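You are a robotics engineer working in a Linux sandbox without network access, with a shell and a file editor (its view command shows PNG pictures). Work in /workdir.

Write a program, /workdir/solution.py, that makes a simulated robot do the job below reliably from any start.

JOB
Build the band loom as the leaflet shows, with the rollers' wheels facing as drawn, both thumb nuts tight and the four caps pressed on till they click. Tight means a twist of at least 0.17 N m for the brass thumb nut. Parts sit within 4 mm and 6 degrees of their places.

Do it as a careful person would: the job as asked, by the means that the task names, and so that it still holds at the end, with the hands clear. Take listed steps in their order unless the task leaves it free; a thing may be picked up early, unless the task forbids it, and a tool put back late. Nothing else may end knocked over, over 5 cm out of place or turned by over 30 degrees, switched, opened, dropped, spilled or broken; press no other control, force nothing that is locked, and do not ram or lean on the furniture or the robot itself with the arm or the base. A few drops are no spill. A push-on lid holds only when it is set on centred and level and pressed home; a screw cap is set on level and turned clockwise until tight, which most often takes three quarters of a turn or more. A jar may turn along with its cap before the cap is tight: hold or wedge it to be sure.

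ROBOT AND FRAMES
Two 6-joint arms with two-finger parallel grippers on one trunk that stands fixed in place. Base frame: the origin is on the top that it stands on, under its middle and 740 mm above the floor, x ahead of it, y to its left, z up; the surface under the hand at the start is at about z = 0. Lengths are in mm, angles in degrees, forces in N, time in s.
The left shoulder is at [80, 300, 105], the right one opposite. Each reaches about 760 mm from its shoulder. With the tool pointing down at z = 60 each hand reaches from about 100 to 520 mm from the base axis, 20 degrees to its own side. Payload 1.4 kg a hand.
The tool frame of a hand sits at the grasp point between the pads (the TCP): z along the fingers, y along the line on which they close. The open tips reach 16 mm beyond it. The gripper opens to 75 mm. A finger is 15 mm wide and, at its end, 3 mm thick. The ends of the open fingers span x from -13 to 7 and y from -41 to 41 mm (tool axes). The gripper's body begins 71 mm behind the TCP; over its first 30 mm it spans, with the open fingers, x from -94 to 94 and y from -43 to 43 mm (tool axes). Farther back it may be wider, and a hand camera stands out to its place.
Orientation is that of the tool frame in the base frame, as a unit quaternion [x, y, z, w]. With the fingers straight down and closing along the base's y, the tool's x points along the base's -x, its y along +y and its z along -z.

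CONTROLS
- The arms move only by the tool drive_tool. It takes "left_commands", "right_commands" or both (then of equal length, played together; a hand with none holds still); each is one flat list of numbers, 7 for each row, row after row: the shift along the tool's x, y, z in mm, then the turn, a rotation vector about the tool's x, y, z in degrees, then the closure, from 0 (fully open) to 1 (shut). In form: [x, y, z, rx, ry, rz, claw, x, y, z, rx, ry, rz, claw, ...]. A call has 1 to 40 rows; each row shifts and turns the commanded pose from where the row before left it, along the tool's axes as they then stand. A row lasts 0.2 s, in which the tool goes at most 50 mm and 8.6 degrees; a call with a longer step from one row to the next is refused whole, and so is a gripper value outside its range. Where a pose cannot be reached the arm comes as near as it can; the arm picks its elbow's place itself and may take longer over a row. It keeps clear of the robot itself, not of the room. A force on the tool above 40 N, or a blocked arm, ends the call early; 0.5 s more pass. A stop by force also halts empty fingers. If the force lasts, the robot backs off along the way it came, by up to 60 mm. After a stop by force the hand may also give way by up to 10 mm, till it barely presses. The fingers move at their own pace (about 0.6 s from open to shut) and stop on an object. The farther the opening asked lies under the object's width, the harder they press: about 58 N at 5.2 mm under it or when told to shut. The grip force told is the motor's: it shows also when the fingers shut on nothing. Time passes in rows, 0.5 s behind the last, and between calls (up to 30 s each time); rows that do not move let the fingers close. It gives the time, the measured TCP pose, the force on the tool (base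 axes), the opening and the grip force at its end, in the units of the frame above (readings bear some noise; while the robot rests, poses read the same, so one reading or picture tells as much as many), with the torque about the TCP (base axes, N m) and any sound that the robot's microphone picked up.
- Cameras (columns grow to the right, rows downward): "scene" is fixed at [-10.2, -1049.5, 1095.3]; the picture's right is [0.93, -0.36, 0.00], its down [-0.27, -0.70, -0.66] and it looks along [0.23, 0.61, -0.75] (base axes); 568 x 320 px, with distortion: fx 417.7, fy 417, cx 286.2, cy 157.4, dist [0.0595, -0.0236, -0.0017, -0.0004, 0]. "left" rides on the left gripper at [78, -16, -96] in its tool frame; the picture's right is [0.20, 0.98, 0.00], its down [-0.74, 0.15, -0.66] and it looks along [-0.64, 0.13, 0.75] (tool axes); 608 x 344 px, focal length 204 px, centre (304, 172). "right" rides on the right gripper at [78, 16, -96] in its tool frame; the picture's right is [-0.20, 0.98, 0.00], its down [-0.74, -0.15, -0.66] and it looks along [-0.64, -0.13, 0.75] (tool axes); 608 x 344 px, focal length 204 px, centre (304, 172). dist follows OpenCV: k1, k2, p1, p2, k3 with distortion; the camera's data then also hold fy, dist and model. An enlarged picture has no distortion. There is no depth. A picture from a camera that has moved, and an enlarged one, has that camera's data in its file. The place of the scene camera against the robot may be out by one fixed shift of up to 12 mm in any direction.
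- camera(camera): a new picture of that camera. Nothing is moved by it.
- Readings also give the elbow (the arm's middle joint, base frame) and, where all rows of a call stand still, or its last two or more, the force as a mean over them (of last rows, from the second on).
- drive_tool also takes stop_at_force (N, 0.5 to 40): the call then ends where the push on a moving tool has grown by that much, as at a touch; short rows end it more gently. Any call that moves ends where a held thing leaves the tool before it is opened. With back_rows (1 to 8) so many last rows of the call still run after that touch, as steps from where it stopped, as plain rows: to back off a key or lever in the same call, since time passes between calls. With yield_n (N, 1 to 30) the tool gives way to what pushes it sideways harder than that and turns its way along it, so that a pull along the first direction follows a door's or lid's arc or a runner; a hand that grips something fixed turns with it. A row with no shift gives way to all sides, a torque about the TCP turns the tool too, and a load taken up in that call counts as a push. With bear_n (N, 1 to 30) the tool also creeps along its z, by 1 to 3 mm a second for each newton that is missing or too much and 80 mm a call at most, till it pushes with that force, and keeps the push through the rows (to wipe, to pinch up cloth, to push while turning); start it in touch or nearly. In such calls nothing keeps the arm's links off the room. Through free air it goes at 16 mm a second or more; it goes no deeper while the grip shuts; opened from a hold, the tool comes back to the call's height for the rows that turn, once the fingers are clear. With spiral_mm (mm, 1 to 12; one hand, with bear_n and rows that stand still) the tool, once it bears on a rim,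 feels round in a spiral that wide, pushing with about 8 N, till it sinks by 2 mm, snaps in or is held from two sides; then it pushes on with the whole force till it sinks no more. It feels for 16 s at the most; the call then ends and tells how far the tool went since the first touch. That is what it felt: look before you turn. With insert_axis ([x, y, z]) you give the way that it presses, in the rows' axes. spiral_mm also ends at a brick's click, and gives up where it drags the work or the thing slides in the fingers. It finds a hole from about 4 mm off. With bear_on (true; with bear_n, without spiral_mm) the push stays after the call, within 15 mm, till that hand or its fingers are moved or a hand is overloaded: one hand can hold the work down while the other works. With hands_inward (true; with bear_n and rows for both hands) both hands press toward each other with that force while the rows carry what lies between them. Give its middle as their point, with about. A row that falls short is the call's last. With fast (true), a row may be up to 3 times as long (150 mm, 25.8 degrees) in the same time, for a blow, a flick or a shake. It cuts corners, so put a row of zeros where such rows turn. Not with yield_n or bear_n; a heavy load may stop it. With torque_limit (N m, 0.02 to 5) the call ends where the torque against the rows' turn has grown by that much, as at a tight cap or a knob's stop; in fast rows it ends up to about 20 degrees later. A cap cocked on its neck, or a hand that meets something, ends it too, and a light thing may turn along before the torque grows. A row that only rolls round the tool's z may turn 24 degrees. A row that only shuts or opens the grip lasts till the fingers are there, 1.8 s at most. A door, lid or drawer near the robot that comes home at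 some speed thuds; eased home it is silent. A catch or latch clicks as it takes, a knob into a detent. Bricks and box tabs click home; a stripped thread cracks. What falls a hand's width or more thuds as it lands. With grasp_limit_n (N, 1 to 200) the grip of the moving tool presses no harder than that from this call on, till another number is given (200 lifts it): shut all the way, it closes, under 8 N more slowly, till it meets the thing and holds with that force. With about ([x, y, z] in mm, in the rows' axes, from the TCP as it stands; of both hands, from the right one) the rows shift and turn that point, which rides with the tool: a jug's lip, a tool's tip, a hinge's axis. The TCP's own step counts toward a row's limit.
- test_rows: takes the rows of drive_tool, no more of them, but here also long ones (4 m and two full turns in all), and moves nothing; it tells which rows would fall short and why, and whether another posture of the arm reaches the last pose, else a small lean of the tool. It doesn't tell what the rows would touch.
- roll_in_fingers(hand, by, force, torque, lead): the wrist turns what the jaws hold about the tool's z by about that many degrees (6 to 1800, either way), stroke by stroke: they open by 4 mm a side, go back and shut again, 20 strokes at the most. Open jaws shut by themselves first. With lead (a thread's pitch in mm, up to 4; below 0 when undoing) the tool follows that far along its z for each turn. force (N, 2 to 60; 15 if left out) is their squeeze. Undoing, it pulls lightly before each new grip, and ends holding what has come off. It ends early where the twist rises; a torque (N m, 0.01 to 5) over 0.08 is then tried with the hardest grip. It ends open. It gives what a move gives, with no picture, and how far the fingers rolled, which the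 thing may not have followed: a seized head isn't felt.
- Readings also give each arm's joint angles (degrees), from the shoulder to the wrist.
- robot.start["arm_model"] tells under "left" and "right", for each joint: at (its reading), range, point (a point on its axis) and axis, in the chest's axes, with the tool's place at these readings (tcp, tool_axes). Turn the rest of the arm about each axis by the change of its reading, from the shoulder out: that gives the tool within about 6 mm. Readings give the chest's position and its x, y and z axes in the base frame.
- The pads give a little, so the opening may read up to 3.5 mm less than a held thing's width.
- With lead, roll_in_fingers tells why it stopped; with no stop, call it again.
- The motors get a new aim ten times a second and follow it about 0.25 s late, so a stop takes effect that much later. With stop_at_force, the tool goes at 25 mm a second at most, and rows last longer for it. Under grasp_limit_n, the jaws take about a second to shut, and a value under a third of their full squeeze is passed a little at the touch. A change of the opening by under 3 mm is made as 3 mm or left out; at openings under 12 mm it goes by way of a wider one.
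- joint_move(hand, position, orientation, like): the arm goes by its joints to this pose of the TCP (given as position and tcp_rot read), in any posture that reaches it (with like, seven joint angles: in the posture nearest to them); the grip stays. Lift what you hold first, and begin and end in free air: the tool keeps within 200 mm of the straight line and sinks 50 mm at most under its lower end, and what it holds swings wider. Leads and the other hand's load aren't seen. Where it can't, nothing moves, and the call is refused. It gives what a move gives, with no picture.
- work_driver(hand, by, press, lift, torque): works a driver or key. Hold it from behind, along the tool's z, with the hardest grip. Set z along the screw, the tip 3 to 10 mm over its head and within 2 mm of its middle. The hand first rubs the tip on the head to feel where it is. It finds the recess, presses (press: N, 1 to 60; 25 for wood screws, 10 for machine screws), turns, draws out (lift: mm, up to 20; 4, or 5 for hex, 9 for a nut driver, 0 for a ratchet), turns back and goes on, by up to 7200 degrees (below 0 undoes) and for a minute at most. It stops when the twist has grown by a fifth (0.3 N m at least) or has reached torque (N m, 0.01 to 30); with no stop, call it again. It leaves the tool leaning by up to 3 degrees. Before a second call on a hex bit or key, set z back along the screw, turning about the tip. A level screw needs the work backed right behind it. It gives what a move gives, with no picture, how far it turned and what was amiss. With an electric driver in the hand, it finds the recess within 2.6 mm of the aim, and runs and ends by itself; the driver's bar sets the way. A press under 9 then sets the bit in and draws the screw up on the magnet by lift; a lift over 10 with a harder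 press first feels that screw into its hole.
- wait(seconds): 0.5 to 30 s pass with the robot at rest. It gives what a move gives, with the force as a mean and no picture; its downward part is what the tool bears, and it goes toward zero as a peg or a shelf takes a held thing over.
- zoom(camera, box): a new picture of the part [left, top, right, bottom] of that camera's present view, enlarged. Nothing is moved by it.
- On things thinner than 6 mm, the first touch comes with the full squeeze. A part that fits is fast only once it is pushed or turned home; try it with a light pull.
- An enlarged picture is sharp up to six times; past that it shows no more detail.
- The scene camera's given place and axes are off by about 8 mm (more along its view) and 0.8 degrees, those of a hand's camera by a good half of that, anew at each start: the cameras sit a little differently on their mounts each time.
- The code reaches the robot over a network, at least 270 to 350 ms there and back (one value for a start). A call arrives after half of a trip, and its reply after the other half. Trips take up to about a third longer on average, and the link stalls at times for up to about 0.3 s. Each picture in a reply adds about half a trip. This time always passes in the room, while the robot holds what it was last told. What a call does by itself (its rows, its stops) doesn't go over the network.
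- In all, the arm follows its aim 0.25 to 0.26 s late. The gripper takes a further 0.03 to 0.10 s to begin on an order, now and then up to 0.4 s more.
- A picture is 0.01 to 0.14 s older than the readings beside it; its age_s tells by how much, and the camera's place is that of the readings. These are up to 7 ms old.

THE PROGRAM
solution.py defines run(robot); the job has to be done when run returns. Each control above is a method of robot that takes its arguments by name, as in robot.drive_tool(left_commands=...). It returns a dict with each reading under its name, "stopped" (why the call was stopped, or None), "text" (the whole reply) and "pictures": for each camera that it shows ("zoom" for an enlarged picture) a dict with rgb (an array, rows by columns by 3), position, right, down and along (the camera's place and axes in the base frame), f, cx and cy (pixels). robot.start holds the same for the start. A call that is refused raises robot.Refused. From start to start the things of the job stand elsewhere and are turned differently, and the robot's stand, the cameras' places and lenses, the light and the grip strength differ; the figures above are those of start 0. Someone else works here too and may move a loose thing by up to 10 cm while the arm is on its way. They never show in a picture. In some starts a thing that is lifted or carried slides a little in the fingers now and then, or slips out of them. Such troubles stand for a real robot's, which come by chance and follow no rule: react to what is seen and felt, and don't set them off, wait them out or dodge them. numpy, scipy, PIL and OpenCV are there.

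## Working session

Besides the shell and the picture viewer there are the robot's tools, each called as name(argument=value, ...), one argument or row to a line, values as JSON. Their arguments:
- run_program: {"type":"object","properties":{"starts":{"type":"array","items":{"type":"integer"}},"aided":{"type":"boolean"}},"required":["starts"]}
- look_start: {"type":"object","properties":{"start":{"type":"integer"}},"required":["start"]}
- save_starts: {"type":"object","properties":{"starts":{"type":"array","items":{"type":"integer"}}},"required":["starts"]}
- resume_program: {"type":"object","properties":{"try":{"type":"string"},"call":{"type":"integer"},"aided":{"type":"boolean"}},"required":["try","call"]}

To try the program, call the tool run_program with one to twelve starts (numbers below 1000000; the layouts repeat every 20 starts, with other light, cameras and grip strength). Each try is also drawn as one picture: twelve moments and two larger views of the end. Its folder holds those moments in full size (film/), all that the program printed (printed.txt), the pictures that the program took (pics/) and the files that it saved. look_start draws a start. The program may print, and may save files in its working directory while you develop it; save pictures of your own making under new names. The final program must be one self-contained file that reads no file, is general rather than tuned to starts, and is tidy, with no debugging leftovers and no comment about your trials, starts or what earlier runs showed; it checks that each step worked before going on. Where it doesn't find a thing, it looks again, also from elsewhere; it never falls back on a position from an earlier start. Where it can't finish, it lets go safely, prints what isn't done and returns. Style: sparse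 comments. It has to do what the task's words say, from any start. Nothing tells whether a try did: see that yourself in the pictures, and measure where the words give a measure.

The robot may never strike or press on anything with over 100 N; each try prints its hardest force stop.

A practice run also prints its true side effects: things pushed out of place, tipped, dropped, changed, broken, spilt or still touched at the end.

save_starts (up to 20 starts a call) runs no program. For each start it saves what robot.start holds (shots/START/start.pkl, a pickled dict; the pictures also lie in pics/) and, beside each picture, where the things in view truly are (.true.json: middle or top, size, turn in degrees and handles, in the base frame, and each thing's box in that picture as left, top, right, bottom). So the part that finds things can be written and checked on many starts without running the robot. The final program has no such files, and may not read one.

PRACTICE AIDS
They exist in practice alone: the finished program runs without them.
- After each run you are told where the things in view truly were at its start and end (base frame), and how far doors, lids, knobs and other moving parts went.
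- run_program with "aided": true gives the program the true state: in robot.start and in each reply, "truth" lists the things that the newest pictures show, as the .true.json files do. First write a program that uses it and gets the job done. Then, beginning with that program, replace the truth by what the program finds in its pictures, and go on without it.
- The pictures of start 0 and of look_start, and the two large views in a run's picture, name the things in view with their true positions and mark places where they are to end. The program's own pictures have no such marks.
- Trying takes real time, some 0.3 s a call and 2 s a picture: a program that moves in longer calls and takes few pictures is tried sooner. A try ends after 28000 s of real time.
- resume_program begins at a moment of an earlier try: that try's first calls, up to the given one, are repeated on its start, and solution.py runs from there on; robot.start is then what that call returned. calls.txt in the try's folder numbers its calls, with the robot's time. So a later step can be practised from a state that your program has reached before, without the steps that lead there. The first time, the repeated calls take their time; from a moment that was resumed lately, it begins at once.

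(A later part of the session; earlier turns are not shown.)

```bash
cd /workdir && cat src/b_vision.py src/c_parts.py
```

```text
class Shape:
    """Edges to look for in pictures, and convex solids that hide things or must be avoided."""

    def __init__(self, step=3.0, rounding=0.0):
        self.step, self.rounding, self.edges, self.rods, self.solids = step, rounding, np.zeros((0, 5, 3)), [], []

    def line(self, a, b, face1, face2, bright=(0, 0, 0), trim=1.0):
        a, b = np.asarray(a, float), np.asarray(b, float)
        length, inward = norm(b - a), np.add(face1, face2) * self.rounding * (1 - max(np.dot(face1, face2), 0))
        count = max(1, round((length - 2 * trim) / self.step))
        for t in trim + (np.arange(count) + 0.5) / count * (length - 2 * trim):
            row = [a + (b - a) * t / length - inward, (b - a) / length, face1, face2, bright]
            self.edges = np.concatenate([self.edges, [row]])
        return self

    def solid(self, points):
        hull = ConvexHull(points)
        self.solids.append((np.unique(hull.equations.round(5), axis=0), hull.points[hull.vertices]))
        return self

    def prism(self, outline, low, high, frame=np.eye(3), convex=True):
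        """An anticlockwise outline in the frame's xy plane, drawn out along its z."""
        ends = [np.c_[outline, np.full(len(outline), h)] @ frame.T for h in (low, high)]
        axis = frame[:, 2]
        sides = np.cross(np.roll(ends[0], -1, axis=0) - ends[0], axis)
        sides /= norm(sides)[:, None]
        for i, side in enumerate(sides):
            for ring, face in zip(ends, (-axis, axis)):
                self.line(ring[i], ring[(i + 1) % len(ring)], side, face)
            if side @ sides[i - 1] < 0.8:
                self.line(ends[0][i], ends[1][i], side, sides[i - 1])
        return self.solid(np.concatenate(ends)) if convex else self

    def box(self, x, y, low, high, at=(0, 0)):
        return self.prism(rectangle(x, y) + at, low, high)

    def opening(self, outline, height, frame=np.eye(3)):
        """The rim of a hole in the face at this height; the face is brighter than the hole."""
        ring, up = np.c_[outline, np.full(len(outline), height)] @ frame.T, frame[:, 2]
        for a, b in zip(ring, np.roll(ring, -1, axis=0)):
            self.line(a, b, up, up, np.cross(b - a, up), trim=min(1.0, norm(b - a) / 4))
        return self

    def rod(self, radius, low, high, frame=np.eye(3), at=(0, 0), rims=(True, True), bevel=0.0):
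        count = int(np.clip(2 * np.pi * radius / self.step, 12, 40))
        axis, centre = frame[:, 2], frame @ (*at, 0)
        out = np.c_[circle(1, count), np.zeros(count)] @ frame.T
        for h, sign, rim in zip((low, high), (-1, 1), rims):
            for r in out if rim else ():
                point = centre + r * (radius - bevel) + axis * (h - sign * bevel)
                self.edges = np.concatenate([self.edges, [[point, np.cross(axis, r), r, sign * axis, 0 * r]]])
        self.rods.append((centre + axis * (low + 1.5), centre + axis * (high - 1.5), radius))
        ring = np.c_[circle(radius - bevel, 12), np.zeros(12)] @ frame.T + centre
        return self.solid(np.concatenate([ring + axis * (low + bevel), ring + axis * (high - bevel)]))

    def seen_from(self, eye):
        """Points, directions and bright sides of the edges that face the eye."""
        point, along, face1, face2, bright = self.edges.transpose(1, 0, 2)
        ray = (eye - point) / norm(eye - point)[:, None]
        c1, c2 = (ray * face1).sum(1), (ray * face2).sum(1)
        keep = (np.maximum(c1, c2) > 0.05) & ((np.minimum(c1, c2) < 0.02) | (np.minimum(c1, c2) > 0.15))
        found = [np.stack([point, along, bright], 1)[keep]]
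        for a, b, radius in self.rods:
            axis = (b - a) / norm(b - a)
            out = eye - a - axis * (axis @ (eye - a))
            c = radius / max(norm(out), radius)
            for sign in (-1, 1):
                r = (c * out + sign * np.sqrt(1 - c * c) * np.cross(axis, out)) / norm(out) * radius
                found.append([[p + r, axis, 0 * r] for p in np.linspace(a, b, 1 + int(norm(b - a) / self.step))])
        found = np.concatenate(found)
        return found[~self.hides(eye, found[:, 0], -0.15 - self.rounding)]

    def hides(self, eye, points, grow=0.0):
        hidden = np.zeros(len(points), bool)
        for planes, _ in self.solids:
            start = points @ planes[:, :3].T + planes[:, 3] - grow
            rate = (eye - points) @ planes[:, :3].T
            t = -start / np.where(abs(rate) < 1e-9, 1e-9, rate)
            enter, leave = np.where(rate < 0, t, 0).max(1), np.where(rate >= 0, t, 1).min(1)
            hidden |= np.maximum(enter, 0) < np.minimum(leave, 1)
        return hidden

    def distance(self, points):
        return np.min([(points @ p[:, :3].T + p[:, 3]).max(1) for p, _ in self.solids], axis=0)

    def corners(self):
        return np.concatenate([corners for _, corners in self.solids])


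def rectangle(x, y):
    return np.array([(-x, -y), (x, -y), (x, y), (-x, y)]) / 2


def circle(radius, count):
    a = np.arange(count) * 2 * np.pi / count
    return radius * np.c_[np.cos(a), np.sin(a)]


PICTURE, FOCAL = np.array([608, 344]), 204.0


def camera_pose(data):
    axes = np.array([data["right"], data["down"], data["along"]], float).T
    return pose(data["position"], Rotation.from_matrix(axes).as_matrix())


class Picture:
    def __init__(self, data):
        self.rgb = np.asarray(data["rgb"], np.float32)
        self.f, self.centre = data["f"], np.array([data["cx"], data["cy"]]) - 0.5
        self.size = np.array(self.rgb.shape[1::-1])

    def project(self, points):
        return points[..., :2] / np.maximum(points[..., 2:], 1) * self.f + self.centre

    def rays(self, pixels):
        return np.c_[(np.atleast_2d(pixels) - self.centre) / self.f, np.ones(len(np.atleast_2d(pixels)))]

    def inside(self, pixels, border=3):
        return ((pixels > border) & (pixels < self.size - 1 - border)).all(-1)

    def sample(self, pixels, image=None):
        p = pixels.astype(np.float32)
        return cv2.remap(self.rgb if image is None else image, p[..., 0], p[..., 1], cv2.INTER_LINEAR,
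                         borderMode=cv2.BORDER_REPLICATE)

    def edge_peaks(self, pixels, normal, polarity, reach):
        """Strength and sub-pixel place of the colour steps along each normal."""
        s = np.arange(-reach - 4, reach + 5)
        line = pixels[:, None] + s[None, :, None] * normal[:, None]
        along = normal[:, None, ::-1] * (1, -1)
        profile = sum(self.sample(line + k * along) for k in (-2, -1, 0, 1, 2)) / 5
        slope = gaussian_filter1d(profile, 0.9, axis=1, order=1)
        light = slope.mean(2)
        size = np.sqrt(light ** 2 + 2 * ((slope - light[..., None]) ** 2).sum(2))
        level = gaussian_filter1d(profile.mean(2), 2.5, axis=1) + 40
        before, here, after = size[:, 3:-5], size[:, 4:-4], size[:, 5:-3]
        peak = (here > before) & (here >= after) & (light[:, 4:-4] * polarity[:, None] >= 0)
        contrast = here / level[:, 4:-4]
        strength = peak * np.clip((contrast - 0.008) / (contrast + 0.02), 0, 1)
        return strength, s[4:-4] + peak * (after - before) / (2 * np.maximum(2 * here - before - after, 1e-6))

    @functools.lru_cache(4)
    def edge_maps(self, slack):
        """For eight directions, how near each pixel lies to an edge across that direction."""
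        image = cv2.GaussianBlur(self.rgb, (0, 0), 0.8)
        level = cv2.GaussianBlur(image.mean(2), (0, 0), 2.5) + 40
        gx, gy = (cv2.Sobel(image, cv2.CV_32F, *d, scale=1 / 8) for d in ((1, 0), (0, 1)))
        sizes, maps = [], []
        directions = circle(1, 16)[:8].astype("f")
        for c, s in directions:
            slope = c * gx + s * gy
            light = slope.mean(2, keepdims=True)
            sizes.append(np.sqrt(light[..., 0] ** 2 + 2 * ((slope - light) ** 2).sum(2)) / level)
        for k, (c, s) in enumerate(directions):
            beside = [cv2.warpAffine(sizes[k], np.array([[1, 0, d * c], [0, 1, d * s]]), self.size) for d in (1, -1)]
            ridge = (sizes[k] >= np.maximum(*beside)) & (sizes[k] > 2.2 * sizes[k - 4])
            strength = (ridge * np.clip((sizes[k] - 0.01) / (sizes[k] + 0.015), 0, 1)).astype("f")
            near = cv2.dilate(strength, cv2.getStructuringElement(cv2.MORPH_ELLIPSE, (2 * slack + 1,) * 2))
            near = cv2.GaussianBlur(near, (0, 0), 0.6 * slack)
            maps.append(near - 0.6 * cv2.blur(near, (12 * slack + 1,) * 2))
        return np.array(maps)

    def sweep(self, camera, shape, rest, places, yaws, slack, hidden):
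        """Scores a shape that rests so, at these places and turns; gives (score, place, yaw)."""
        maps, back, found = self.edge_maps(slack), inv(camera), []
        tiles = np.unique(places[:, :2] // 90, axis=0, return_inverse=True)[1].ravel()
        for tile in range(tiles.max() + 1):
            here = places[tiles == tile]
            middle, scores = here.mean(0), []
            for yaw in yaws:
                T = back @ flat(*middle, yaw) @ rest
                edges = shape.seen_from(inv(T)[:3, 3])
                edges = edges[::1 + len(edges) // 110]
                P = apply(T, edges[:, 0])
                tangent = self.project(P + 0.1 * edges[:, 1] @ T[:3, :3].T) - self.project(P)
                turn = np.rint(np.arctan2(tangent[:, 1], tangent[:, 0]) * 8 / np.pi + 4).astype(int) % 8
                weight = norm(tangent) / norm(tangent).sum()
                u, v = np.rint(self.project(P + ((here - middle) @ camera[:3, :3])[:, None])).astype(int).T
                u, v = np.clip(u, 0, self.size[0] - 1), np.clip(v, 0, self.size[1] - 1)
                scores.append(weight @ np.where(hidden[v, u], 0.08, maps[turn[:, None], v, u]))
            found += zip(np.max(scores, 0), here, np.asarray(yaws)[np.argmax(scores, 0)])
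        return found


def peaks(found, apart, count):
    """The best of (score, place, ...) that lie apart from each other."""
    best = []
    for item in sorted(found, key=lambda item: -item[0]):
        if all(norm(item[1] - other[1]) > apart for other in best):
            best.append(item)
            if len(best) == count:
                break
    return best


def grid(x, y, step, z=0.0):
    return block(np.arange(x[0], x[1] + 0.1, step), np.arange(y[0], y[1] + 0.1, step), (z,))


class Fit:
    """Pose of a shape in the camera's frame, fitted to the edges in pictures from one place.

    spread maps unit noise to twists in the shape's frame and says how far off the guess may be.
    hidden tells which points in the camera's frame other things cover."""

    def __init__(self, pictures, shape, guess, spread, hidden=None, keep=None):
        self.pictures, self.shape, self.hidden, self.keep = pictures, shape, hidden, keep
        self.guess, self.spread, self.pose = guess, spread, guess
        self.x, self.score, self.count = np.zeros(spread.shape[1]), 0.0, 0
        self.cov = spread @ spread.T
        random = np.random.default_rng(0)
        for width in (1.0, 0.25):
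            if not self.search(width, random):
                return
        for sigma in (1.5, 1.0, 0.7):
            if not self.polish(sigma):
                return

    def move(self, x):
        self.x, self.pose = x, self.guess @ twist(self.spread @ x)

    def samples(self, pictures):
        point, along, bright = self.shape.seen_from(inv(self.pose)[:3, 3]).transpose(1, 0, 2)
        P, R = apply(self.pose, point), self.pose[:3, :3]
        free = P[:, 2] > 20
        if self.hidden:
            free &= ~self.hidden(P)
        if self.keep:
            free &= self.keep(point)
        for picture in pictures:
            pixels = picture.project(P)
            tangent = picture.project(P + 0.1 * along @ R.T) - pixels
            use = free & picture.inside(pixels) & (norm(tangent) > 0.02 * picture.f / np.maximum(P[:, 2], 1))
            if use.sum() < 2:
                continue
            free = free & ~use
            p, pixels = P[use], pixels[use]
            normal = tangent[use, ::-1] * (-1, 1) / norm(tangent[use])[:, None]
            push = np.c_[normal, -(normal * p[:, :2]).sum(1) / p[:, 2]] * (picture.f / p[:, 2:]) @ R
            J = np.c_[push, np.radians(np.cross(point[use], push))]
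            yield picture, pixels, normal, np.sign((push * bright[use]).sum(1)), J

    def search(self, width, random):
        """Annealed particle search over the edge responses, widest picture first."""
        found = list(self.samples(self.pictures[::-1] if width == 1 else self.pictures))
        if sum(len(f[1]) for f in found) < 8:
            return False
        J = np.concatenate([f[4] for f in found]) @ self.spread
        reach = int(np.clip(3 * width * np.percentile(norm(J), 80), 5, 70))
        strength = np.concatenate([f[0].edge_peaks(*f[1:4], reach)[0] for f in found])
        some = random.permutation(len(J))[:220]
        J, strength = J[some], strength[some]
        s = np.arange(2 * reach + 1)
        cloud = random.normal(size=(2500, len(self.x))) * width
        cloud[0] = 0
        shape = np.linalg.cholesky(np.linalg.inv(J.T @ J / len(J) + np.eye(len(self.x)) * (reach / width / 8) ** 2))
        for sigma in np.geomspace(max(reach / 8, 1.3), 1.2, 5):
            field = (strength[:, None, :] * np.exp(-0.5 * ((s[:, None] - s) / sigma) ** 2).astype("f")).max(2)
            field = np.pad(field, ((0, 0), (1, 1)))
            place = np.clip(np.rint(cloud @ J.T).astype(int) + reach + 1, 0, 2 * reach + 2)
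            score = field[np.arange(len(J)), place].mean(1) - 0.004 * ((cloud + self.x) ** 2).sum(1)
            best = cloud[np.argsort(-score)[:40]]
            noise = random.normal(size=(1200, len(self.x))) @ shape.T * sigma * 0.6
            cloud = np.concatenate([best, np.repeat(best, 30, axis=0) + noise])
        self.move(self.x + best[0])
        return True

    def polish(self, sigma):
        found = list(self.samples(self.pictures))
        if sum(len(f[1]) for f in found) < 8:
            self.score = 0.0
            return False
        peaks = [f[0].edge_peaks(*f[1:4], 5) for f in found]
        strength, place = (np.concatenate(v) for v in zip(*peaks))
        J = np.concatenate([f[4] for f in found]) @ self.spread
        noise = np.concatenate([np.hypot(1.2, 0.5 * norm(f[4][:, :3])) for f in found])
        rows, step = np.arange(len(J)), np.zeros(len(self.x))
        for _ in range(5):
            off = place - (J @ step)[:, None]
            weight = strength * np.exp(-0.5 * (off / (sigma * noise[:, None] / 1.2)) ** 2)
            k = weight.argmax(1)
            w = weight[rows, k] / noise ** 2
            H = (J.T * w) @ J + np.eye(len(step))
            step = np.linalg.solve(H, (J.T * w) @ place[rows, k] - self.x)
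        self.move(self.x + step)
        self.cov = self.spread @ np.linalg.inv(H) @ self.spread.T
        self.count = len(J)
        self.score = float(((strength > 0.15) & (abs(off) < 0.9 * noise[:, None])).any(1).mean())
        return True
ALONG_X, ALONG_Y = np.array([Y, Z, X]).T, np.array([X, Z, -Y]).T
DECK, BLOCK, STUD_TIP = 24.0, 64.0, 85.5
POST_SLOTS = [(x, y) for x in (-135, 135) for y in (46, -46)]
STUDS = [(-66, 34), (-66, -34)]
CARD_SLOT, COMB_SLOT = (8, 0), (74, 0)
TRAY_FLOOR = 8.0
RACK_POSTS = [(x, y) for y in (-104, -39) for x in (41, -41)]


def block(x, y, z):
    return np.array(list(itertools.product(x, y, z)), float)


def base_shape():
    shape = Shape(4.0, 0.1).box(344.3, 132.2, 0, DECK).box(22, 100, DECK, BLOCK, (-66, 0))
    for at in POST_SLOTS:
        shape.opening(rectangle(50.7, 12.7) + at, DECK)
    for at in STUDS:
        shape.rod(2.9, BLOCK, STUD_TIP, at=at, rims=(False, True), bevel=0.6)
    return shape.opening(rectangle(59, 12.8) + CARD_SLOT, DECK).opening(rectangle(8.6, 90.6) + COMB_SLOT, DECK)


def tray_shape():
    shape = Shape(6.0).prism(rectangle(160, 290), 0, 14, convex=False).opening(rectangle(152, 282), 14)
    shape.solid(block((-80, 80), (-145, 145), (0, TRAY_FLOOR)))
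    for s in (1, -1):
        shape.solid(block((76 * s, 80 * s), (-145, 145), (0, 14))).solid(block((-80, 80), (141 * s, 145 * s), (0, 14)))
    return shape


def rails_shape():
    shape = Shape()
    for x, y, dx, dy in ((0, -104, 71, 12), (0, -39, 71, 12), (-35, 61, 36, 12), (49, 71, 10, 50)):
        shape.solid(block((x - dx, x + dx), (y - dy, y + dy), (0, 20)))
    return shape


def cradles_shape():
    shape = Shape()
    for x, y in itertools.product((-36, 36), (-97, -5)):
        shape.solid(block((x - 12, x + 12), (y - 5, y + 5), (0, 31)))
    return shape


def post_shape():
    half = np.array([(25, -46), (25, 6), (18, 45.5), (7.5, 45.5), (5.5, 43.5), (5.5, 9), (2.9, 6)])
    shape = Shape(2.5, 0.2).prism(np.r_[half, half[::-1] * (-1, 1)], -6, 6, ALONG_Y, convex=False)
    for s in (1, -1):
        shape.solid([(s * x, y, z) for x, z in [*half[:6], (5.5, -46)] for y in (-6, 6)])
    return shape.solid(block((-6.5, 6.5), (-6, 6), (-46, 6)))


def roller_shape(wound):
    """The origin is the middle of the drum; the wheel is on the -y side."""
    shape = Shape(2.5).rod(17.7, 53.5, 67, ALONG_Y, bevel=1.2).rod(13, -39.5, 39.5, ALONG_Y, bevel=1.0)
    shape.rod(5, 39.5, 53.5, ALONG_Y, rims=(False, False)).rod(5, -57, -39.5, ALONG_Y, rims=(True, False), bevel=0.4)
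    return shape.rod(15.9, -31.7, 31.7, ALONG_Y) if wound else shape


def cap_shape():
    outline = [(11, -10), (11, 10), (-11, 10), (-11, -10), (-6.3, -10), (-6.3, -1), (6.3, -1), (6.3, -10)]
    shape = Shape(1.5, 0.3).prism(np.array(outline), -16, 16, ALONG_X, convex=False)
    for y, z in (((6.3, 11), (-10, 10)), ((-11, -6.3), (-10, 10)), ((-11, 11), (-1, 10))):
        shape.solid(block((-16, 16), y, z))
    return shape


def nut_shape():
    shape = Shape(2.0).rod(12.4, -1.3, 6.5, bevel=0.4).rod(6.5, -6.5, -1.3, rims=(True, False))
    return shape.opening(circle(3.4, 12), 6.5)


def bar_shape():
    shape = Shape(2.5, 0.2).box(22, 100, -6, 6)
    for y, frame in itertools.product((-34, 34), (np.eye(3), DOWN)):
        shape.opening(circle(3.75, 12) + (0, y), 6, frame)
    return shape


def comb_shape():
    return Shape(2.5, 0.1).box(8, 90, -39, 39)


def pack_shape():
    corner = np.array([(29, 24.5), (27.7, 27.7), (24.5, 29)])
    return Shape(2.5, 0.1).prism(np.concatenate([corner @ rot(Z, -90 * k)[:2, :2] for k in range(4)]), -6, 6, ALONG_Y)


def finger_edges(opening):
    shape = Shape(2.0)
    outer = np.array([(5.3, 3.35, 12), (5.7, 7.4, -12), (5.7, 23.3, -50.2)]) + Y * opening / 2
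    inner = np.array([(-6.8, -0.4, 13.4), (-56.5, 2.6, -41.4)]) + Y * opening / 2
    for side in (1, -1):
        for line, out in ((outer[:2], side), (outer[1:], side), (inner, -side)):
            shape.line(*line * (1, side, 1), (0.6, 0, -0.8), (0.6, 0, -0.8), out * Y)
    return shape


# Sections through a finger: z, the least x and the thickness.
FINGER = np.array([(15, -6, 3), (-12, -30, 7.5), (-52, -66, 25), (-71, -84, 25)])


@functools.lru_cache(200)
def gripper_shape(opening):
    shape = Shape().solid(block((-94, 8), (-43, 43), (-101, -68)))
    for s, k in itertools.product((1, -1), range(3)):
        shape.solid([(x, s * (opening / 2 + y), z) for z, back, thick in FINGER[k:k + 2] for x in (back, 6.5)
                     for y in (0, thick)])
    return shape


@functools.lru_cache(200)
def gripper_points(opening):
    points = [block(np.linspace(-94, 94, 9), np.linspace(-43, 43, 5), (-71,)),
              block((-94, 94), (-43, 0, 43), (-101, -130)), block((-94, -44, 6), (-45, 45), (-150, -190))]
    for z in (15, 8, 0, -10, -20, -31, -42, -54):
        back, thick = (np.interp(-z, -FINGER[:, 0], FINGER[:, k]) for k in (1, 2))
        ys = np.outer((1, -1), (opening / 2, opening / 2 + thick)).ravel()
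        points.append(block(np.linspace(back, 7, 2 + int(-back / 9)), ys, (z,)))
    return np.concatenate(points)
```

```bash
cd /workdir && cat src/d_arm.py src/f_shop.py; cat dev/rt.py dev/devlog.py dev/common.py dev/t13.py solution.py
```

```text
class Trouble(Exception):
    """A step did not work; the job looks again and tries anew."""


class Stopped(Trouble):
    """The robot ended a move early."""


class View:
    """Pictures from one place of a hand's camera, the most enlarged first."""

    def __init__(self, hand, pictures):
        self.hand, self.pictures, self.q, self.way = hand, pictures, hand.q, hand.way
        self.gripper = gripper_shape(round(hand.opening))

    @property
    def camera(self):
        return self.hand.arm.tool(self.q, self.way) @ self.hand.mount

    def blind(self, picture):
        """The pixels that the gripper covers, and the picture's rim."""
        mask = np.ones(picture.size[::-1], np.uint8)
        mask[2:-2, 2:-2] = 0
        for _, corners in self.gripper.solids:
            P = apply(inv(self.hand.mount), corners)
            cv2.fillConvexPoly(mask, cv2.convexHull(picture.project(P[P[:, 2] > 5]).astype(np.int32)), 1)
        return cv2.dilate(mask, np.ones((1 + 2 * int(picture.f / 90),) * 2)) > 0

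    def hidden(self, things=()):
        """A test for points in the camera's frame that the fingers or these things cover."""
        mount, camera = self.hand.mount, self.camera
        covers = [(self.gripper, mount, 1.5)] + [(shape, inv(T) @ camera, 1.5) for shape, T in things]
        return lambda P: np.any([shape.hides(T[:3, 3], apply(T, P), grow) for shape, T, grow in covers], axis=0)


class Hand:
    """One arm. It keeps track of the commanded joint angles and leads them by the joints' friction."""
    FRICTION = np.array([0.22, 0.55, 0.55, 0.28, 0.44, 0.37])

    def __init__(self, robot, name):
        start = robot.start
        self.robot, self.name, self.side = robot, name, 1 if name == "left" else -1
        self.chain = Chain(start["arm_model"][name], np.array(start["chest position"]))
        self.arm = Kinematics(self.chain)
        self.q, self.way, self.friction = np.delete(start[name + "_joint angles"], 2), np.zeros(6), self.FRICTION
        self.read(start)
        self.cmd, self.synced, self.claw, self.load, self.in_tool = self.q, False, 0.0, None, None
        self.mount = self.told_mount = inv(self.chain.fk(self.q)) @ camera_pose(start["pictures"][name])
        self.white = np.ones(3)

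    @property
    def tool(self):
        return self.arm.tool(self.q, self.way)

    def pass_through(self, q):
        self.way, self.q = np.clip(self.way + (q - self.q) / 0.15, -1, 1), q

    def read(self, reply):
        told = np.delete(reply[self.name + "_joint angles"], 2)
        q = self.chain.ik(pose(reply[self.name + "_position"], self.chain.fk(told)[:3, :3]))
        self.pass_through(told if q is None or abs(q - told).max() > 1 else q)
        self.opening, self.grip = reply[self.name + "_opening"], reply[self.name + "_grip_force"]
        self.force, self.torque = (np.array(reply[self.name + k]) for k in ("_wrist_force", "_ft_torque"))
        self.text = reply.get("text", "")

    def sync(self):
        """After an early stop the command is unknown: this sets it to the present place."""
        T = self.chain.fk(self.q)
        try:
            self.read(self.robot.joint_move(hand=self.name, position=T[:3, 3].tolist(),
                                            orientation=Rotation.from_matrix(T[:3, :3]).as_quat().tolist(),
                                            like=np.insert(self.q, 2, 0).tolist()))
        except self.robot.Refused:
            return
        self.cmd, self.synced = self.chain.ik(T), True

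    def send(self, commands, claws=None, **options):
        """Plays commanded joint angles, one set a row."""
        claws = [self.claw] * len(commands) if claws is None else claws
        for first in range(0, len(commands), 40):
            rows, T, batch = [], self.chain.fk(self.cmd), commands[first:first + 40]
            for q, claw in zip(batch, claws[first:]):
                step, T = inv(T) @ self.chain.fk(q), self.chain.fk(q)
                rows += [*untwist(step).round(4).tolist(), float(claw)]
            reply = self.robot.drive_tool(**{self.name + "_commands": rows}, **options)
            self.claw, lag = rows[-1], self.q
            for q in batch[:-1] if not reply["stopped"] else ():
                lag = np.clip(lag, q - self.friction, q + self.friction)
                self.pass_through(lag)
            self.read(reply)
            self.cmd = batch[-1]
            if reply["stopped"]:
                self.cmd, self.synced = self.q, False
                raise Stopped(reply["stopped"])

    def rows(self, path, step, turn=7.0):
        """Joint angles along a path, no more than step mm and turn degrees apart."""
        rows = []
        for a, b in zip(path, path[1:]):
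            poses = [self.chain.fk(a + (b - a) * t) for t in np.linspace(0, 1, 5)]
            far, angle = 4 * np.max([gap(A, B) for A, B in zip(poses, poses[1:])], axis=0)
            count = int(np.ceil(max(far / step, angle / turn, abs(b - a).max() / (1.3 * turn), 0.01)))
            rows += [a + (b - a) * (k + 1) / count for k in range(count)]
        return rows

    def led(self, rows):
        """The commands that make the joints follow these rows in spite of their friction."""
        commands, last, lead = [], self.q, np.clip(self.cmd - self.q, -self.friction, self.friction)
        for q in rows:
            moving = abs(q - last) > 0.04
            lead, last = np.where(moving, np.sign(q - last) * self.friction, lead), np.where(moving, q, last)
            commands.append(last + lead)
        return commands

    def follow(self, path, step=36.0, opening=None, still=0, **options):
        commands = self.led(self.rows([self.q, *path], step, 6.0))
        if opening is not None:
            self.claw = 1 - opening / 75
        self.send(commands + commands[-1:] * still, **options)

    def angles(self, T):
        q = self.arm.angles(T, self.way)
        if self.chain.margin(q) < -3:
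            raise Trouble("out of reach")
        return self.arm.angles(T, np.clip(self.way + (q - self.q) / 0.15, -1, 1))

    def line(self, T, step=12.0, **options):
        """Moves the true tool straight to T."""
        start = self.tool
        count = int(np.ceil(max(gap(start, T)[0] / min(step, 20), gap(start, T)[1] / 5, 0.01)))
        self.follow([self.angles(blend(start, T, (k + 1) / count)) for k in range(count)], step * 1.3, **options)

    def settle(self, T, mm=0.6, degrees=0.4, tries=4):
        """Corrects the free tool till it rests at T."""
        for _ in range(tries):
            far, angle = gap(self.tool, T)
            if far < mm and angle < degrees:
                return True
            goal = self.angles(T)
            wrist = np.r_[0, 0, 0, (abs(goal - self.q) < degrees / 3)[3:]].astype(bool)
            goal = np.where(wrist, self.q, goal)
            J = self.chain.jacobian(goal)[:3, :3]
            goal[:3] += np.linalg.solve(J, (inv(self.arm.tool(goal, self.way)) @ T)[:3, 3] * wrist.any())
            error, lag = goal - self.q, self.cmd - self.q
            seen = np.clip(abs(lag), 0.6 * self.FRICTION, 2.2 * self.FRICTION)
            lead = np.sign(error) * np.where(lag * error > 0, seen, np.minimum(seen, self.FRICTION))
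            q = np.where(abs(error) > 0.025, goal + lead, self.q + 0.8 * lag)
            self.send(self.rows([self.cmd, q], 12) + [q])
        return gap(self.tool, T)[0] < mm

    def set_opening(self, opening, force=None):
        self.claw = float(np.clip(1 - opening / 75, 0, 1))
        self.send([self.cmd], **({} if force is None else {"grasp_limit_n": force}))

    def look(self, points=None, wide=True):
        """Takes the whole picture, an enlarged one round these points, or both."""
        data = []
        if points is not None:
            P = apply(inv(self.tool @ self.mount), points)
            pixels = P[:, :2] / np.maximum(P[:, 2:], 10) * FOCAL + PICTURE / 2
            low, high = np.clip(pixels.min(0), 0, PICTURE), np.clip(pixels.max(0), 0, PICTURE)
            size = PICTURE * np.clip(((high - low + 16) / PICTURE).max(), 0.2, 1)
            corner = np.clip((low + high - size) / 2, 0, PICTURE - size)
            if size[0] < 0.8 * PICTURE[0]:
                box = [int(v) for v in (*corner, *(corner + size))]
                data.append(self.robot.zoom(camera=self.name, box=box)["pictures"]["zoom"])
        if wide or not data:
            data.append(self.robot.camera(camera=self.name)["pictures"][self.name])
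        q = self.chain.ik(camera_pose(data[-1]) @ inv(self.told_mount))
        if q is not None and abs(q - self.q).max() < 1:
            self.pass_through(q)
        return View(self, [Picture(d) for d in data])

    def fit_mount(self):
        """Finds how the camera truly sits, from the outline of the open fingers."""
        view = self.look(apply(self.tool, block((6,), (-55, 55), (15, -40))))
        spread = adjoint(self.told_mount) @ np.diag([2.5, 2.7, 5, 0.3, 0.3, 0.3])
        fit = Fit(view.pictures, finger_edges(self.opening), inv(self.told_mount), spread)
        if fit.score > 0.6:
            self.mount = inv(fit.pose)
        return fit.score > 0.6


class Obstacles:
    """Convex solids in the world, and the clearance that an arm has from them."""

    def __init__(self, things):
        planes, boxes = [], []
        for shape, T in things:
            for faces, corners in shape.solids:
                normal, corners = faces[:, :3] @ T[:3, :3].T, apply(T, corners)
                planes.append(np.c_[normal, faces[:, 3] - normal @ T[:3, 3]])
                boxes.append((corners.min(0), corners.max(0)))
        self.planes, self.boxes = planes, np.array(boxes)

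    def distance(self, points, limit=25.0):
        least = min(limit, points[:, 2].min())
        near = (self.boxes[:, 0] < points.max(0) + limit) & (self.boxes[:, 1] > points.min(0) - limit)
        for k in np.flatnonzero(near.all(1)):
            outside = np.maximum(self.boxes[k, 0] - points, points - self.boxes[k, 1]).max(1)
            close = outside < least
            if close.any():
                faces = (points[close] @ self.planes[k][:, :3].T + self.planes[k][:, 3]).max(1)
                least = min(least, np.maximum(faces, outside[close]).min())
        return least

    def clearance(self, hand, q, points):
        """points ride with the tool; the forearm and wrist are added as a row of balls."""
        joints, T = hand.chain.frames(q + hand.arm.zero)
        joints = apply(hand.arm.foot, joints)
        balls = np.r_[np.linspace(joints[2], joints[3], 5), joints[4:5]]
        return min(self.distance(apply(hand.arm.foot @ T @ hand.arm.seat, points)), self.distance(balls, 70) - 45)

    def along(self, hand, path, points, wanted):
        """By how much a path falls short of the wanted clearance, which narrows toward tight ends."""
        rows = [path[0]] + hand.rows(path, 14, 4)
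        ends = [self.clearance(hand, q, points) - 1.5 for q in (path[0], path[-1])]
        worst = 0.0
        for k in sorted(range(len(rows)), key=lambda k: k % 4):
            need = min(wanted, ends[0] + 2 * k, ends[1] + 2 * (len(rows) - 1 - k))
            worst = max(worst, need - self.clearance(hand, rows[k], points))
            if worst > wanted:
                break
        return worst

    def route(self, hand, start, goal, points, wanted=16.0):
        """A joint path that leans the arm back, and so lifts the hand, as far as needed."""
        back, best = np.eye(6)[1], (np.inf, None)
        for a, b in sorted(itertools.product((0, 6, 13, 22, 34), repeat=2), key=lambda ab: sum(ab) + 0.1 * max(ab)):
            path = [start] + [start - a * back] * (a > 0) + [goal - b * back] * (b > 0) + [goal]
            short = self.along(hand, path, points, wanted)
            if short <= 0:
                return path
            best = min(best, (short, path), key=lambda v: v[0])
        if best[0] > wanted - 6:
            raise Trouble("no free way")
        return best[1]
BASE, TRAY = base_shape(), tray_shape()
MAST = Shape().solid(block((-40, 60), (-45, 45), (0, 900)))
TABLE = grid((90, 610), (-660, 290), 25, 10)


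def wall_shape(x, y):
    """A leaflet that leans back from this line."""
    return Shape().solid([(x + 0.3 * z + back, side, z) for back in (0, 300) for side in y for z in (0, 500)])


class Workshop:
    """The two arms and what is known of the table."""

    def __init__(self, robot):
        self.hands = self.left, self.right = Hand(robot, "left"), Hand(robot, "right")
        self.random = np.random.default_rng(1)
        self.calibration, self.surveyed = None, False
        self.outlooks = {hand: self.sample_outlooks(hand) for hand in self.hands}

    @property
    def base(self):
        return self.calibration.base

    def sample_outlooks(self, hand):
        """High places for the hand to look from, with the camera's pose at each."""
        found = []
        for q in self.random.uniform((-65, -25, 40, 25, 45, -105), (70, 50, 140, 85, 135, 105), (16000, 6)):
            T = hand.chain.fk(q)
            if 170 < T[2, 3] < 270 and 130 < T[0, 3] < 450 and T[2, 2] < -0.68 and (T @ hand.mount)[2, 2] < -0.6:
                found.append((q, T))
        return found

    def fixtures(self):
        things = [(MAST, np.eye(4))]
        if not self.surveyed:
            things += [(wall_shape(420, (-900, 900)), np.eye(4)),
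                       (Shape().solid(block((100, 700), (-900, 900), (0, 125))), np.eye(4)),
                       (Shape().solid(block((100, 700), (330, 900), (0, 170))), np.eye(4))]
        return things

    def obstacles(self, hand):
        other = self.hands[hand is self.left]
        joints = apply(other.arm.foot, other.chain.frames(other.q)[0])
        arm, cube = Shape(), block(*[(-50, 50)] * 3)
        for a, b in zip(joints[:4], joints[1:5]):
            arm.solid(np.r_[a + cube, b + cube])
        arm.solid(apply(other.tool, gripper_points(75)))
        return Obstacles([*self.fixtures(), (arm, np.eye(4))])

    def travel(self, hand, q, opening=None):
        points = gripper_points(round(max(hand.opening, opening or 0)))
        if not hand.synced:
            hand.sync()
        hand.follow(self.obstacles(hand).route(hand, hand.q, q, points)[1:], opening=opening)

    def park(self, hand):
        q = np.array([-45, -18, 98, 72, 90, 0.0])
        if abs(hand.q - q).max() > 3:
            self.travel(hand, q)

    def seen(self, camera, points, reach):
        """Which points a camera at this pose sees steeply from above, clear of the fingers."""
        P = apply(inv(camera), points)
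        u, v = (P[:, :2] / np.maximum(P[:, 2:], 1) * FOCAL).T
        free = (abs(u) < 285) & (abs(v) < 155) & ((v < -45) | (abs(u) > 175 + 0.5 * v))
        return free & (norm(P) < reach) & (camera[2, 3] - points[:, 2] > 0.6 * norm(P))

    def go_look(self, hand, merit, count=1):
        """Goes to the outlook of the highest merit that can be reached."""
        obstacles, cameras = self.obstacles(hand), [hand.arm.foot @ T @ hand.mount for _, T in self.outlooks[hand]]
        ranks = [merit(q, camera) - 0.0005 * abs(q - hand.q).max() for (q, _), camera in zip(self.outlooks[hand], cameras)]
        for k in np.argsort(ranks)[::-1]:
            q = self.outlooks[hand][k][0]
            if ranks[k] <= 0:
                break
            if obstacles.clearance(hand, q, gripper_points(75)) > 20:
                try:
                    self.travel(hand, q, 75)
                except Trouble:
                    continue
                del self.outlooks[hand][k]
                return True
        return False

    def find_base(self, hand):
        """Looks from one place after another till the base is found."""
        area, places = grid((200, 440), (-330, 120), 30, DECK), grid((170, 490), (-330, 100), 8)
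        for _ in range(6):
            self.go_look(hand, lambda q, camera: self.seen(camera, area, 430).mean())
            view = hand.look()
            picture, camera = view.pictures[0], view.camera
            found = picture.sweep(camera, BASE, np.eye(4), places, np.arange(0, 360, 4), 4, view.blind(picture))
            fits = [Fit(view.pictures, BASE, inv(camera) @ flat(*place, yaw + turn), np.diag([9, 9, 9, 3, 3, 3.0]),
                        view.hidden()) for _, place, yaw in peaks(found, 14, 5) for turn in (0, 180)]
            best = max(fits, key=lambda fit: fit.score * (fit.count > 200))
            best = Fit(view.pictures, BASE, best.pose, np.diag([4, 4, 4, 1, 1, 1.0]), view.hidden())
            log("base", hand.name, round(best.score, 2), best.count, [round(f.score, 2) for f in fits])
            if best.score > 0.75 and best.count > 200:
                T = camera @ best.pose
                self.calibration = Calibration([h.arm for h in self.hands], flat(*T[:2, 3], 0, yaw_of(T)))
                self.calibration.add(hand.arm, view.q, view.way, hand.mount @ best.pose, best.cov)
                return
        raise Trouble("the loom's base was not found")

    def sight_base(self, view, covers=(), least=60):
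        """Fits the base in a view, adds that to the calibration and gives the base's place as seen."""
        hand = view.hand
        spread = np.linalg.cholesky(self.calibration.doubt(hand.arm, view.q, view.way) + np.diag([1, 1, 1, .1, .1, .1]))
        guess = inv(view.camera) @ self.base
        fit = Fit(view.pictures, BASE, guess, 1.3 * spread, view.hidden(covers))
        log("sight", hand.name, round(fit.score, 2), fit.count, np.round(gap(guess, fit.pose), 1))
        if fit.score < 0.7 or fit.count < least:
            return None
        if fit.count > 140:
            self.calibration.add(hand.arm, view.q, view.way, hand.mount @ fit.pose, fit.cov)
        return view.camera @ fit.pose

    def calibrate(self, hand):
        """Looks at the base from where its seen place is least certain, till it is certain."""
        outline = apply(self.base, grid((-170, 170), (-60, 60), 30, DECK))
        views = []

        def merit(q, camera):
            share = self.seen(camera, outline, 380).mean()
            return share and share > 0.5 and share * np.trace(self.calibration.doubt(hand.arm, q, 0)[:3, :3]) ** 0.5

        while len(views) < 10 and sum(v[0] is hand.arm for v in self.calibration.views) < 5:
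            if not self.go_look(hand, merit):
                break
            views.append(hand.look())
            self.sight_base(views[-1])
        return views

    def survey(self, hand, cells, limit=6):
        """Looks till these cells of the table have been seen."""
        views = []
        while len(cells) and len(views) < limit:
            if not self.go_look(hand, lambda q, camera: self.seen(camera, cells, 440).sum() / 100):
                break
            views.append(hand.look())
            cells = cells[~self.seen(views[-1].camera, cells, 460)]
        return views, cells
# runtime helpers for dev solutions
import sys,os,glob,pickle,time; sys.path.insert(0,'/workdir/dev')
import devlog
def source(names=None):
    return '\n\n'.join(open(f).read() for f in sorted(glob.glob('/workdir/src/*.py')) if names is None or os.path.basename(f)[0] in names)
_log=[None]
def log(*a):
    if _log[0] is None: _log[0]=open('log.txt','w')
    print(*a,file=_log[0],flush=True)
import pickle, os, numpy as np, cv2, time
class Logged:
    """Wraps the robot; appends every call and reply to log.pkl (pictures as PNG)."""
    def __init__(self, robot, first=0):
        self._r=robot; self.start=robot.start; self.Refused=robot.Refused; self.n=first
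        self._f=open('log.pkl','wb'); self._put('start',{},robot.start)
    def _put(self,name,kw,r):
        r=dict(r)
        if r.get('pictures'):
            r['pictures']={c:{**p,'rgb':cv2.imencode('.png',np.asarray(p['rgb']))[1]} for c,p in r['pictures'].items()}
        pickle.dump((self.n,name,kw,r),self._f); self._f.flush()
    def note(self,tag,data):
        pickle.dump((self.n,'note',tag,data),self._f); self._f.flush()
    def __getattr__(self,name):
        fn=getattr(self._r,name)
        def call(**kw):
            self.n+=1
            try: r=fn(**kw)
            except self.Refused as e:
                self._put(name,kw,{'refused':str(e)}); raise
            self._put(name,kw,r); return r
        return call
def load(run):
    out=[]
    with open(os.path.join(run,'log.pkl'),'rb') as f:
        while True:
            try: n,name,kw,r=pickle.load(f)
            except EOFError: break
            if name!='note' and r.get('pictures'):
                for p in r['pictures'].values(): p['rgb']=cv2.imdecode(p['rgb'],1)
            out.append((n,name,kw,r))
    return out
import sys,os,glob,pickle,numpy as np,cv2
sys.path[:0]=['/workdir/dev','/workdir/tools']
import devlog
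from sheet import sheet
np.set_printoptions(precision=2,suppress=True,linewidth=170)
def source(names=None):
    return '\n\n'.join(open(f).read() for f in sorted(glob.glob('/workdir/src/*.py')) if names is None or os.path.basename(f)[0] in names)
def bgr(p): return np.ascontiguousarray(p['rgb'][:,:,::-1])
def campose(p):
    T=np.eye(4); T[:3,:3]=np.c_[p['right'],p['down'],p['along']]; T[:3,3]=p['position']; return T
def overlay(pic,shape,T,hidden=None,scale=2,im=None,col=(0,0,255)):
    if im is None: im=cv2.resize(np.ascontiguousarray(pic.rgb[:,:,::-1]).astype(np.uint8),None,fx=scale,fy=scale,interpolation=cv2.INTER_CUBIC)
    e=shape.seen_from(inv(T)[:3,3]); P=apply(T,e[:,0]); ok=P[:,2]>10
    if hidden: ok&=~hidden(P)
    for u,v in (pic.project(P[ok])+0.5)*scale-0.5:
        if abs(u)<1e4 and abs(v)<1e4: cv2.circle(im,(int(round(u*16)),int(round(v*16))),14,col,-1,cv2.LINE_AA,4)
    return im
def bundle(make,P,free,views,iters=4,reach=5,verbose=True,sig=1.2):
    """views: list of dict(pics,pose,hidden,spread). Refines params and poses."""
    P=dict(P)
    for it in range(iters):
        sh=make(P); dsh=[make({**P,k:P[k]+1e-3}) for k in free]
        H=np.eye(len(free))*0.05; g=np.zeros(len(free)); rs=[]
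        for v in views:
            f=Fit.__new__(Fit); f.pictures,f.shape,f.hidden,f.keep=v['pics'],sh,v.get('hidden'),v.get('keep')
            f.guess=f.pose=v['pose']; f.spread=v.get('spread',np.diag([3,3,3,2,2,2.])); f.x=np.zeros(f.spread.shape[1])
            for s in (1.5,1.0): f.polish(s)
            v['pose']=f.pose; eye=inv(f.pose)[:3,3]
            class NH:
                def __init__(s,b): s.__dict__=dict(b.__dict__); s.hides=lambda e,p,g=0: np.zeros(len(p),bool)
            full=lambda b: Shape.seen_from(NH(b),eye)
            e0=full(sh); es=[full(b) for b in dsh]
            if any(len(e)!=len(e0) for e in es): continue
            D=np.stack([(e[:,0]-e0[:,0])/1e-3 for e in es],2)
            Js=[];r=[];w=[]
            for pic,pix,nrm,pol,J in f.samples(v['pics']):
                allp=pic.project(apply(f.pose,e0[:,0])); idx=[np.argmin(norm(allp-p)) for p in pix]
                st,pl=pic.edge_peaks(pix,nrm,pol,reach); ww=st*np.exp(-0.5*(pl/(sig*(3 if it<iters//2 else 1)))**2); k=ww.argmax(1); a=np.arange(len(k))
                Js.append(np.c_[J@f.spread,np.einsum('ni,nik->nk',J[:,:3],D[idx])]); r.append(pl[a,k]); w.append(ww[a,k])
            if not Js: continue
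            J=np.concatenate(Js); r=np.concatenate(r); w=np.concatenate(w); m=f.spread.shape[1]
            A=(J.T*w)@J; b=(J.T*w)@r; A[:m,:m]+=np.eye(m)
            K=A[m:,:m]@np.linalg.inv(A[:m,:m]); H+=A[m:,m:]-K@A[:m,m:]; g+=b[m:]-K@b[:m]; rs.append(np.sqrt((w*r*r).sum()/w.sum()))
        d=np.linalg.solve(H,g)
        for k,x in zip(free,d): P[k]+=x
    if verbose: print('rms %.2f n=%d'%(np.mean(rs),len(rs)),{k:(round(float(P[k]),2),round(float(s),2)) for k,s in zip(free,np.sqrt(np.diag(np.linalg.inv(H))))})
    return P
def darkmask(pic,row=125):
    dark=cv2.dilate((cv2.blur(pic.rgb.max(2),(3,3))<75).astype('u1')*(np.arange(pic.size[1])>row)[:,None].astype('u1'),np.ones((5,5))).astype('f')
    return lambda P: pic.sample(pic.project(P)[None],dark)[0]>0.5
exec(open('/workdir/dev/common.py').read()); exec(source('abcd')); import json
def things(st):
    T={}
    for f in glob.glob(f'/workdir/shots/{st}/pics/*.true.json'):
        d=json.load(open(f)); d=d if isinstance(d,list) else d.get('things',d)
        for t in d: T[(t['name'],tuple(t['centre']))]=t
    return list(T.values())
def load(f):
    d=pickle.load(open(f,'rb')); st=int(f.split('start')[1].split('/')[0]); d['st']=st
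    T={(t['name'],tuple(t['centre'])):t for t in things(st)+list(d['truth'])}; d['truth']=list(T.values())
    class H: pass
    V=[]
    for v in d['views']:
        h=H(); h.mount=v['mount']; h.name=v['hand']; h.q=h.way=0; h.opening=75; h.arm=H(); h.arm.tool=lambda q,w,T=v['cam']@inv(v['mount']):T
        V.append(View(h,[Picture(dict(rgb=v['rgb'],f=203.5,cx=304,cy=172))]))
    d['views']=V; return d
FILES=sorted(glob.glob('/workdir/runs/01[0-2]_start*/views.pkl'),key=lambda f:int(f.split('start')[1].split('/')[0]))
if __name__=='__main__':
  seen=set()
  for st in range(20):
    for t in things(st):
        if t['name'] not in seen and not any(k in t['name'] for k in('loom post','roller','comb','pack','cap','thumb','bar')): print(t['name'],t['centre'],t['size'],t.get('tilt'),t.get('foot_top_z'),'| st',st); seen.add(t['name'])
  S={}
  K={'post cap':(cap_shape(),0),'thumb nut':(nut_shape(),0),'clamp bar':(bar_shape(),0),'comb':(comb_shape(),0),'pack':(pack_shape(),0),'loom post':(post_shape(),0),'green cloth':(roller_shape(0),5),'red warp':(roller_shape(1),5)}
  for f in FILES:
    d=load(f); W={}
    top=apply(d['base'],np.r_[grid((-100,-90),(-25,25),10,24),grid((-40,60),(20,55),10,24),grid((90,160),(-25,25),10,24)])
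    def samp(v,P):
        P=apply(inv(v.camera),P); p=v.pictures[0]; u=p.project(P); ok=p.inside(u)&(P[:,2]>30)&~v.hidden()(P)
        return p.sample(u[ok][None])[0] if ok.any() else np.zeros((0,3))
    for h in('left','right'):
        c=np.concatenate([samp(v,top) for v in d['views'] if v.hand.name==h]); W[h]=np.median(c/c[:,1:2],0)
    for v in d['views']:
        tb=samp(v,grid((120,420),(-600,100),15,0)); 
        if len(tb)<30: continue
        lev=np.percentile(tb[:,1],60); w=W[v.hand.name]/(1.15,1,.75)
        c=samp(v,apply(d['base'],grid((-100,150),(-130,-90),10,0)))
        if len(c)>20: S.setdefault('table',[]).append(np.r_[np.median(c/w,0),lev])
        for t in d['truth']:
            for k,(sh,dy) in K.items():
                if k in t['name']:
                    T=flat(*t['centre'],t['yaw'])@pose((0,dy,0)); g=inv(v.camera)@T
                    if norm(g[:3,3])>330 or len(samp(v,apply(T,sh.corners())))<len(sh.corners()): continue
                    fit=Fit(v.pictures,sh,g,np.diag([5,5,1,.3,.3,1]))
                    if fit.score<.7: continue
                    P=(sh.solids[0][1]*.6+sh.solids[0][1].mean(0)*.4); c=samp(v,apply(v.camera@fit.pose,P))
                    S.setdefault(k,[]).append(np.r_[np.median(c/w,0),lev])
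                    if 'green' in k:
                        c=samp(v,apply(v.camera@fit.pose,grid((-20,90),(70,180),20,-22))); 
                        if len(c)>8: S.setdefault('blue',[]).append(np.r_[np.median(c/w,0),lev])
  for k,a in S.items():
    a=np.array(a); F=np.c_[np.log((a[:,0]+4)/(a[:,1]+4)),np.log((a[:,2]+4)/(a[:,1]+4)),np.log(a[:,:3].max(1)/a[:,3])]
    print('%-12s'%k,len(a),'r/g',np.percentile(F[:,0],[2,15,50,85,98]),'b/g',np.percentile(F[:,1],[2,15,50,85,98]),'max/lev',np.percentile(F[:,2],[2,15,50,85,98]))
exec(open('/workdir/dev/rt.py').read()); exec(source('abcdf'))
np.set_printoptions(precision=2,suppress=True,linewidth=170)
def run(robot):
    robot=devlog.Logged(robot); t0=time.process_time()
    w=Workshop(robot); V=[]
    for h in w.hands: h.sync(); w.park(h); log('mount',h.fit_mount())
    for h in (w.right,w.left):
        if w.calibration is None: w.find_base(h)
        vs=w.calibrate(h); cells=TABLE[(TABLE[:,1]+40)*h.side>-30]
        for v in vs: cells=cells[~w.seen(v.camera,cells,440)]
        v2,cells=w.survey(h,cells); V+=vs+v2; log('survey',len(v2),len(cells))
        if h is w.right:
            pts=apply(w.base,block((-40,190),(170,250),(20,130))); w.go_look(h,lambda q,c: w.seen(c,pts*(1,1,0.3),520).mean()*(c[0,2]>0.4)); v=h.look(pts); cv2.imwrite('leaflet.png',v.pictures[0].rgb.astype('u1')[::-1,::-1,::-1])
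        w.park(h)
    out=[dict(hand=v.hand.name,cam=v.camera,rgb=v.pictures[0].rgb.astype('u1'),mount=v.hand.mount) for v in V]
    pickle.dump(dict(views=out,base=w.base,truth=robot.start.get('truth')),open('views.pkl','wb'))
    print(w.base[:2,3],round(yaw_of(w.base),1),len(V),'cpu',round(time.process_time()-t0),'t',robot.wait(seconds=.5)['time'])
```

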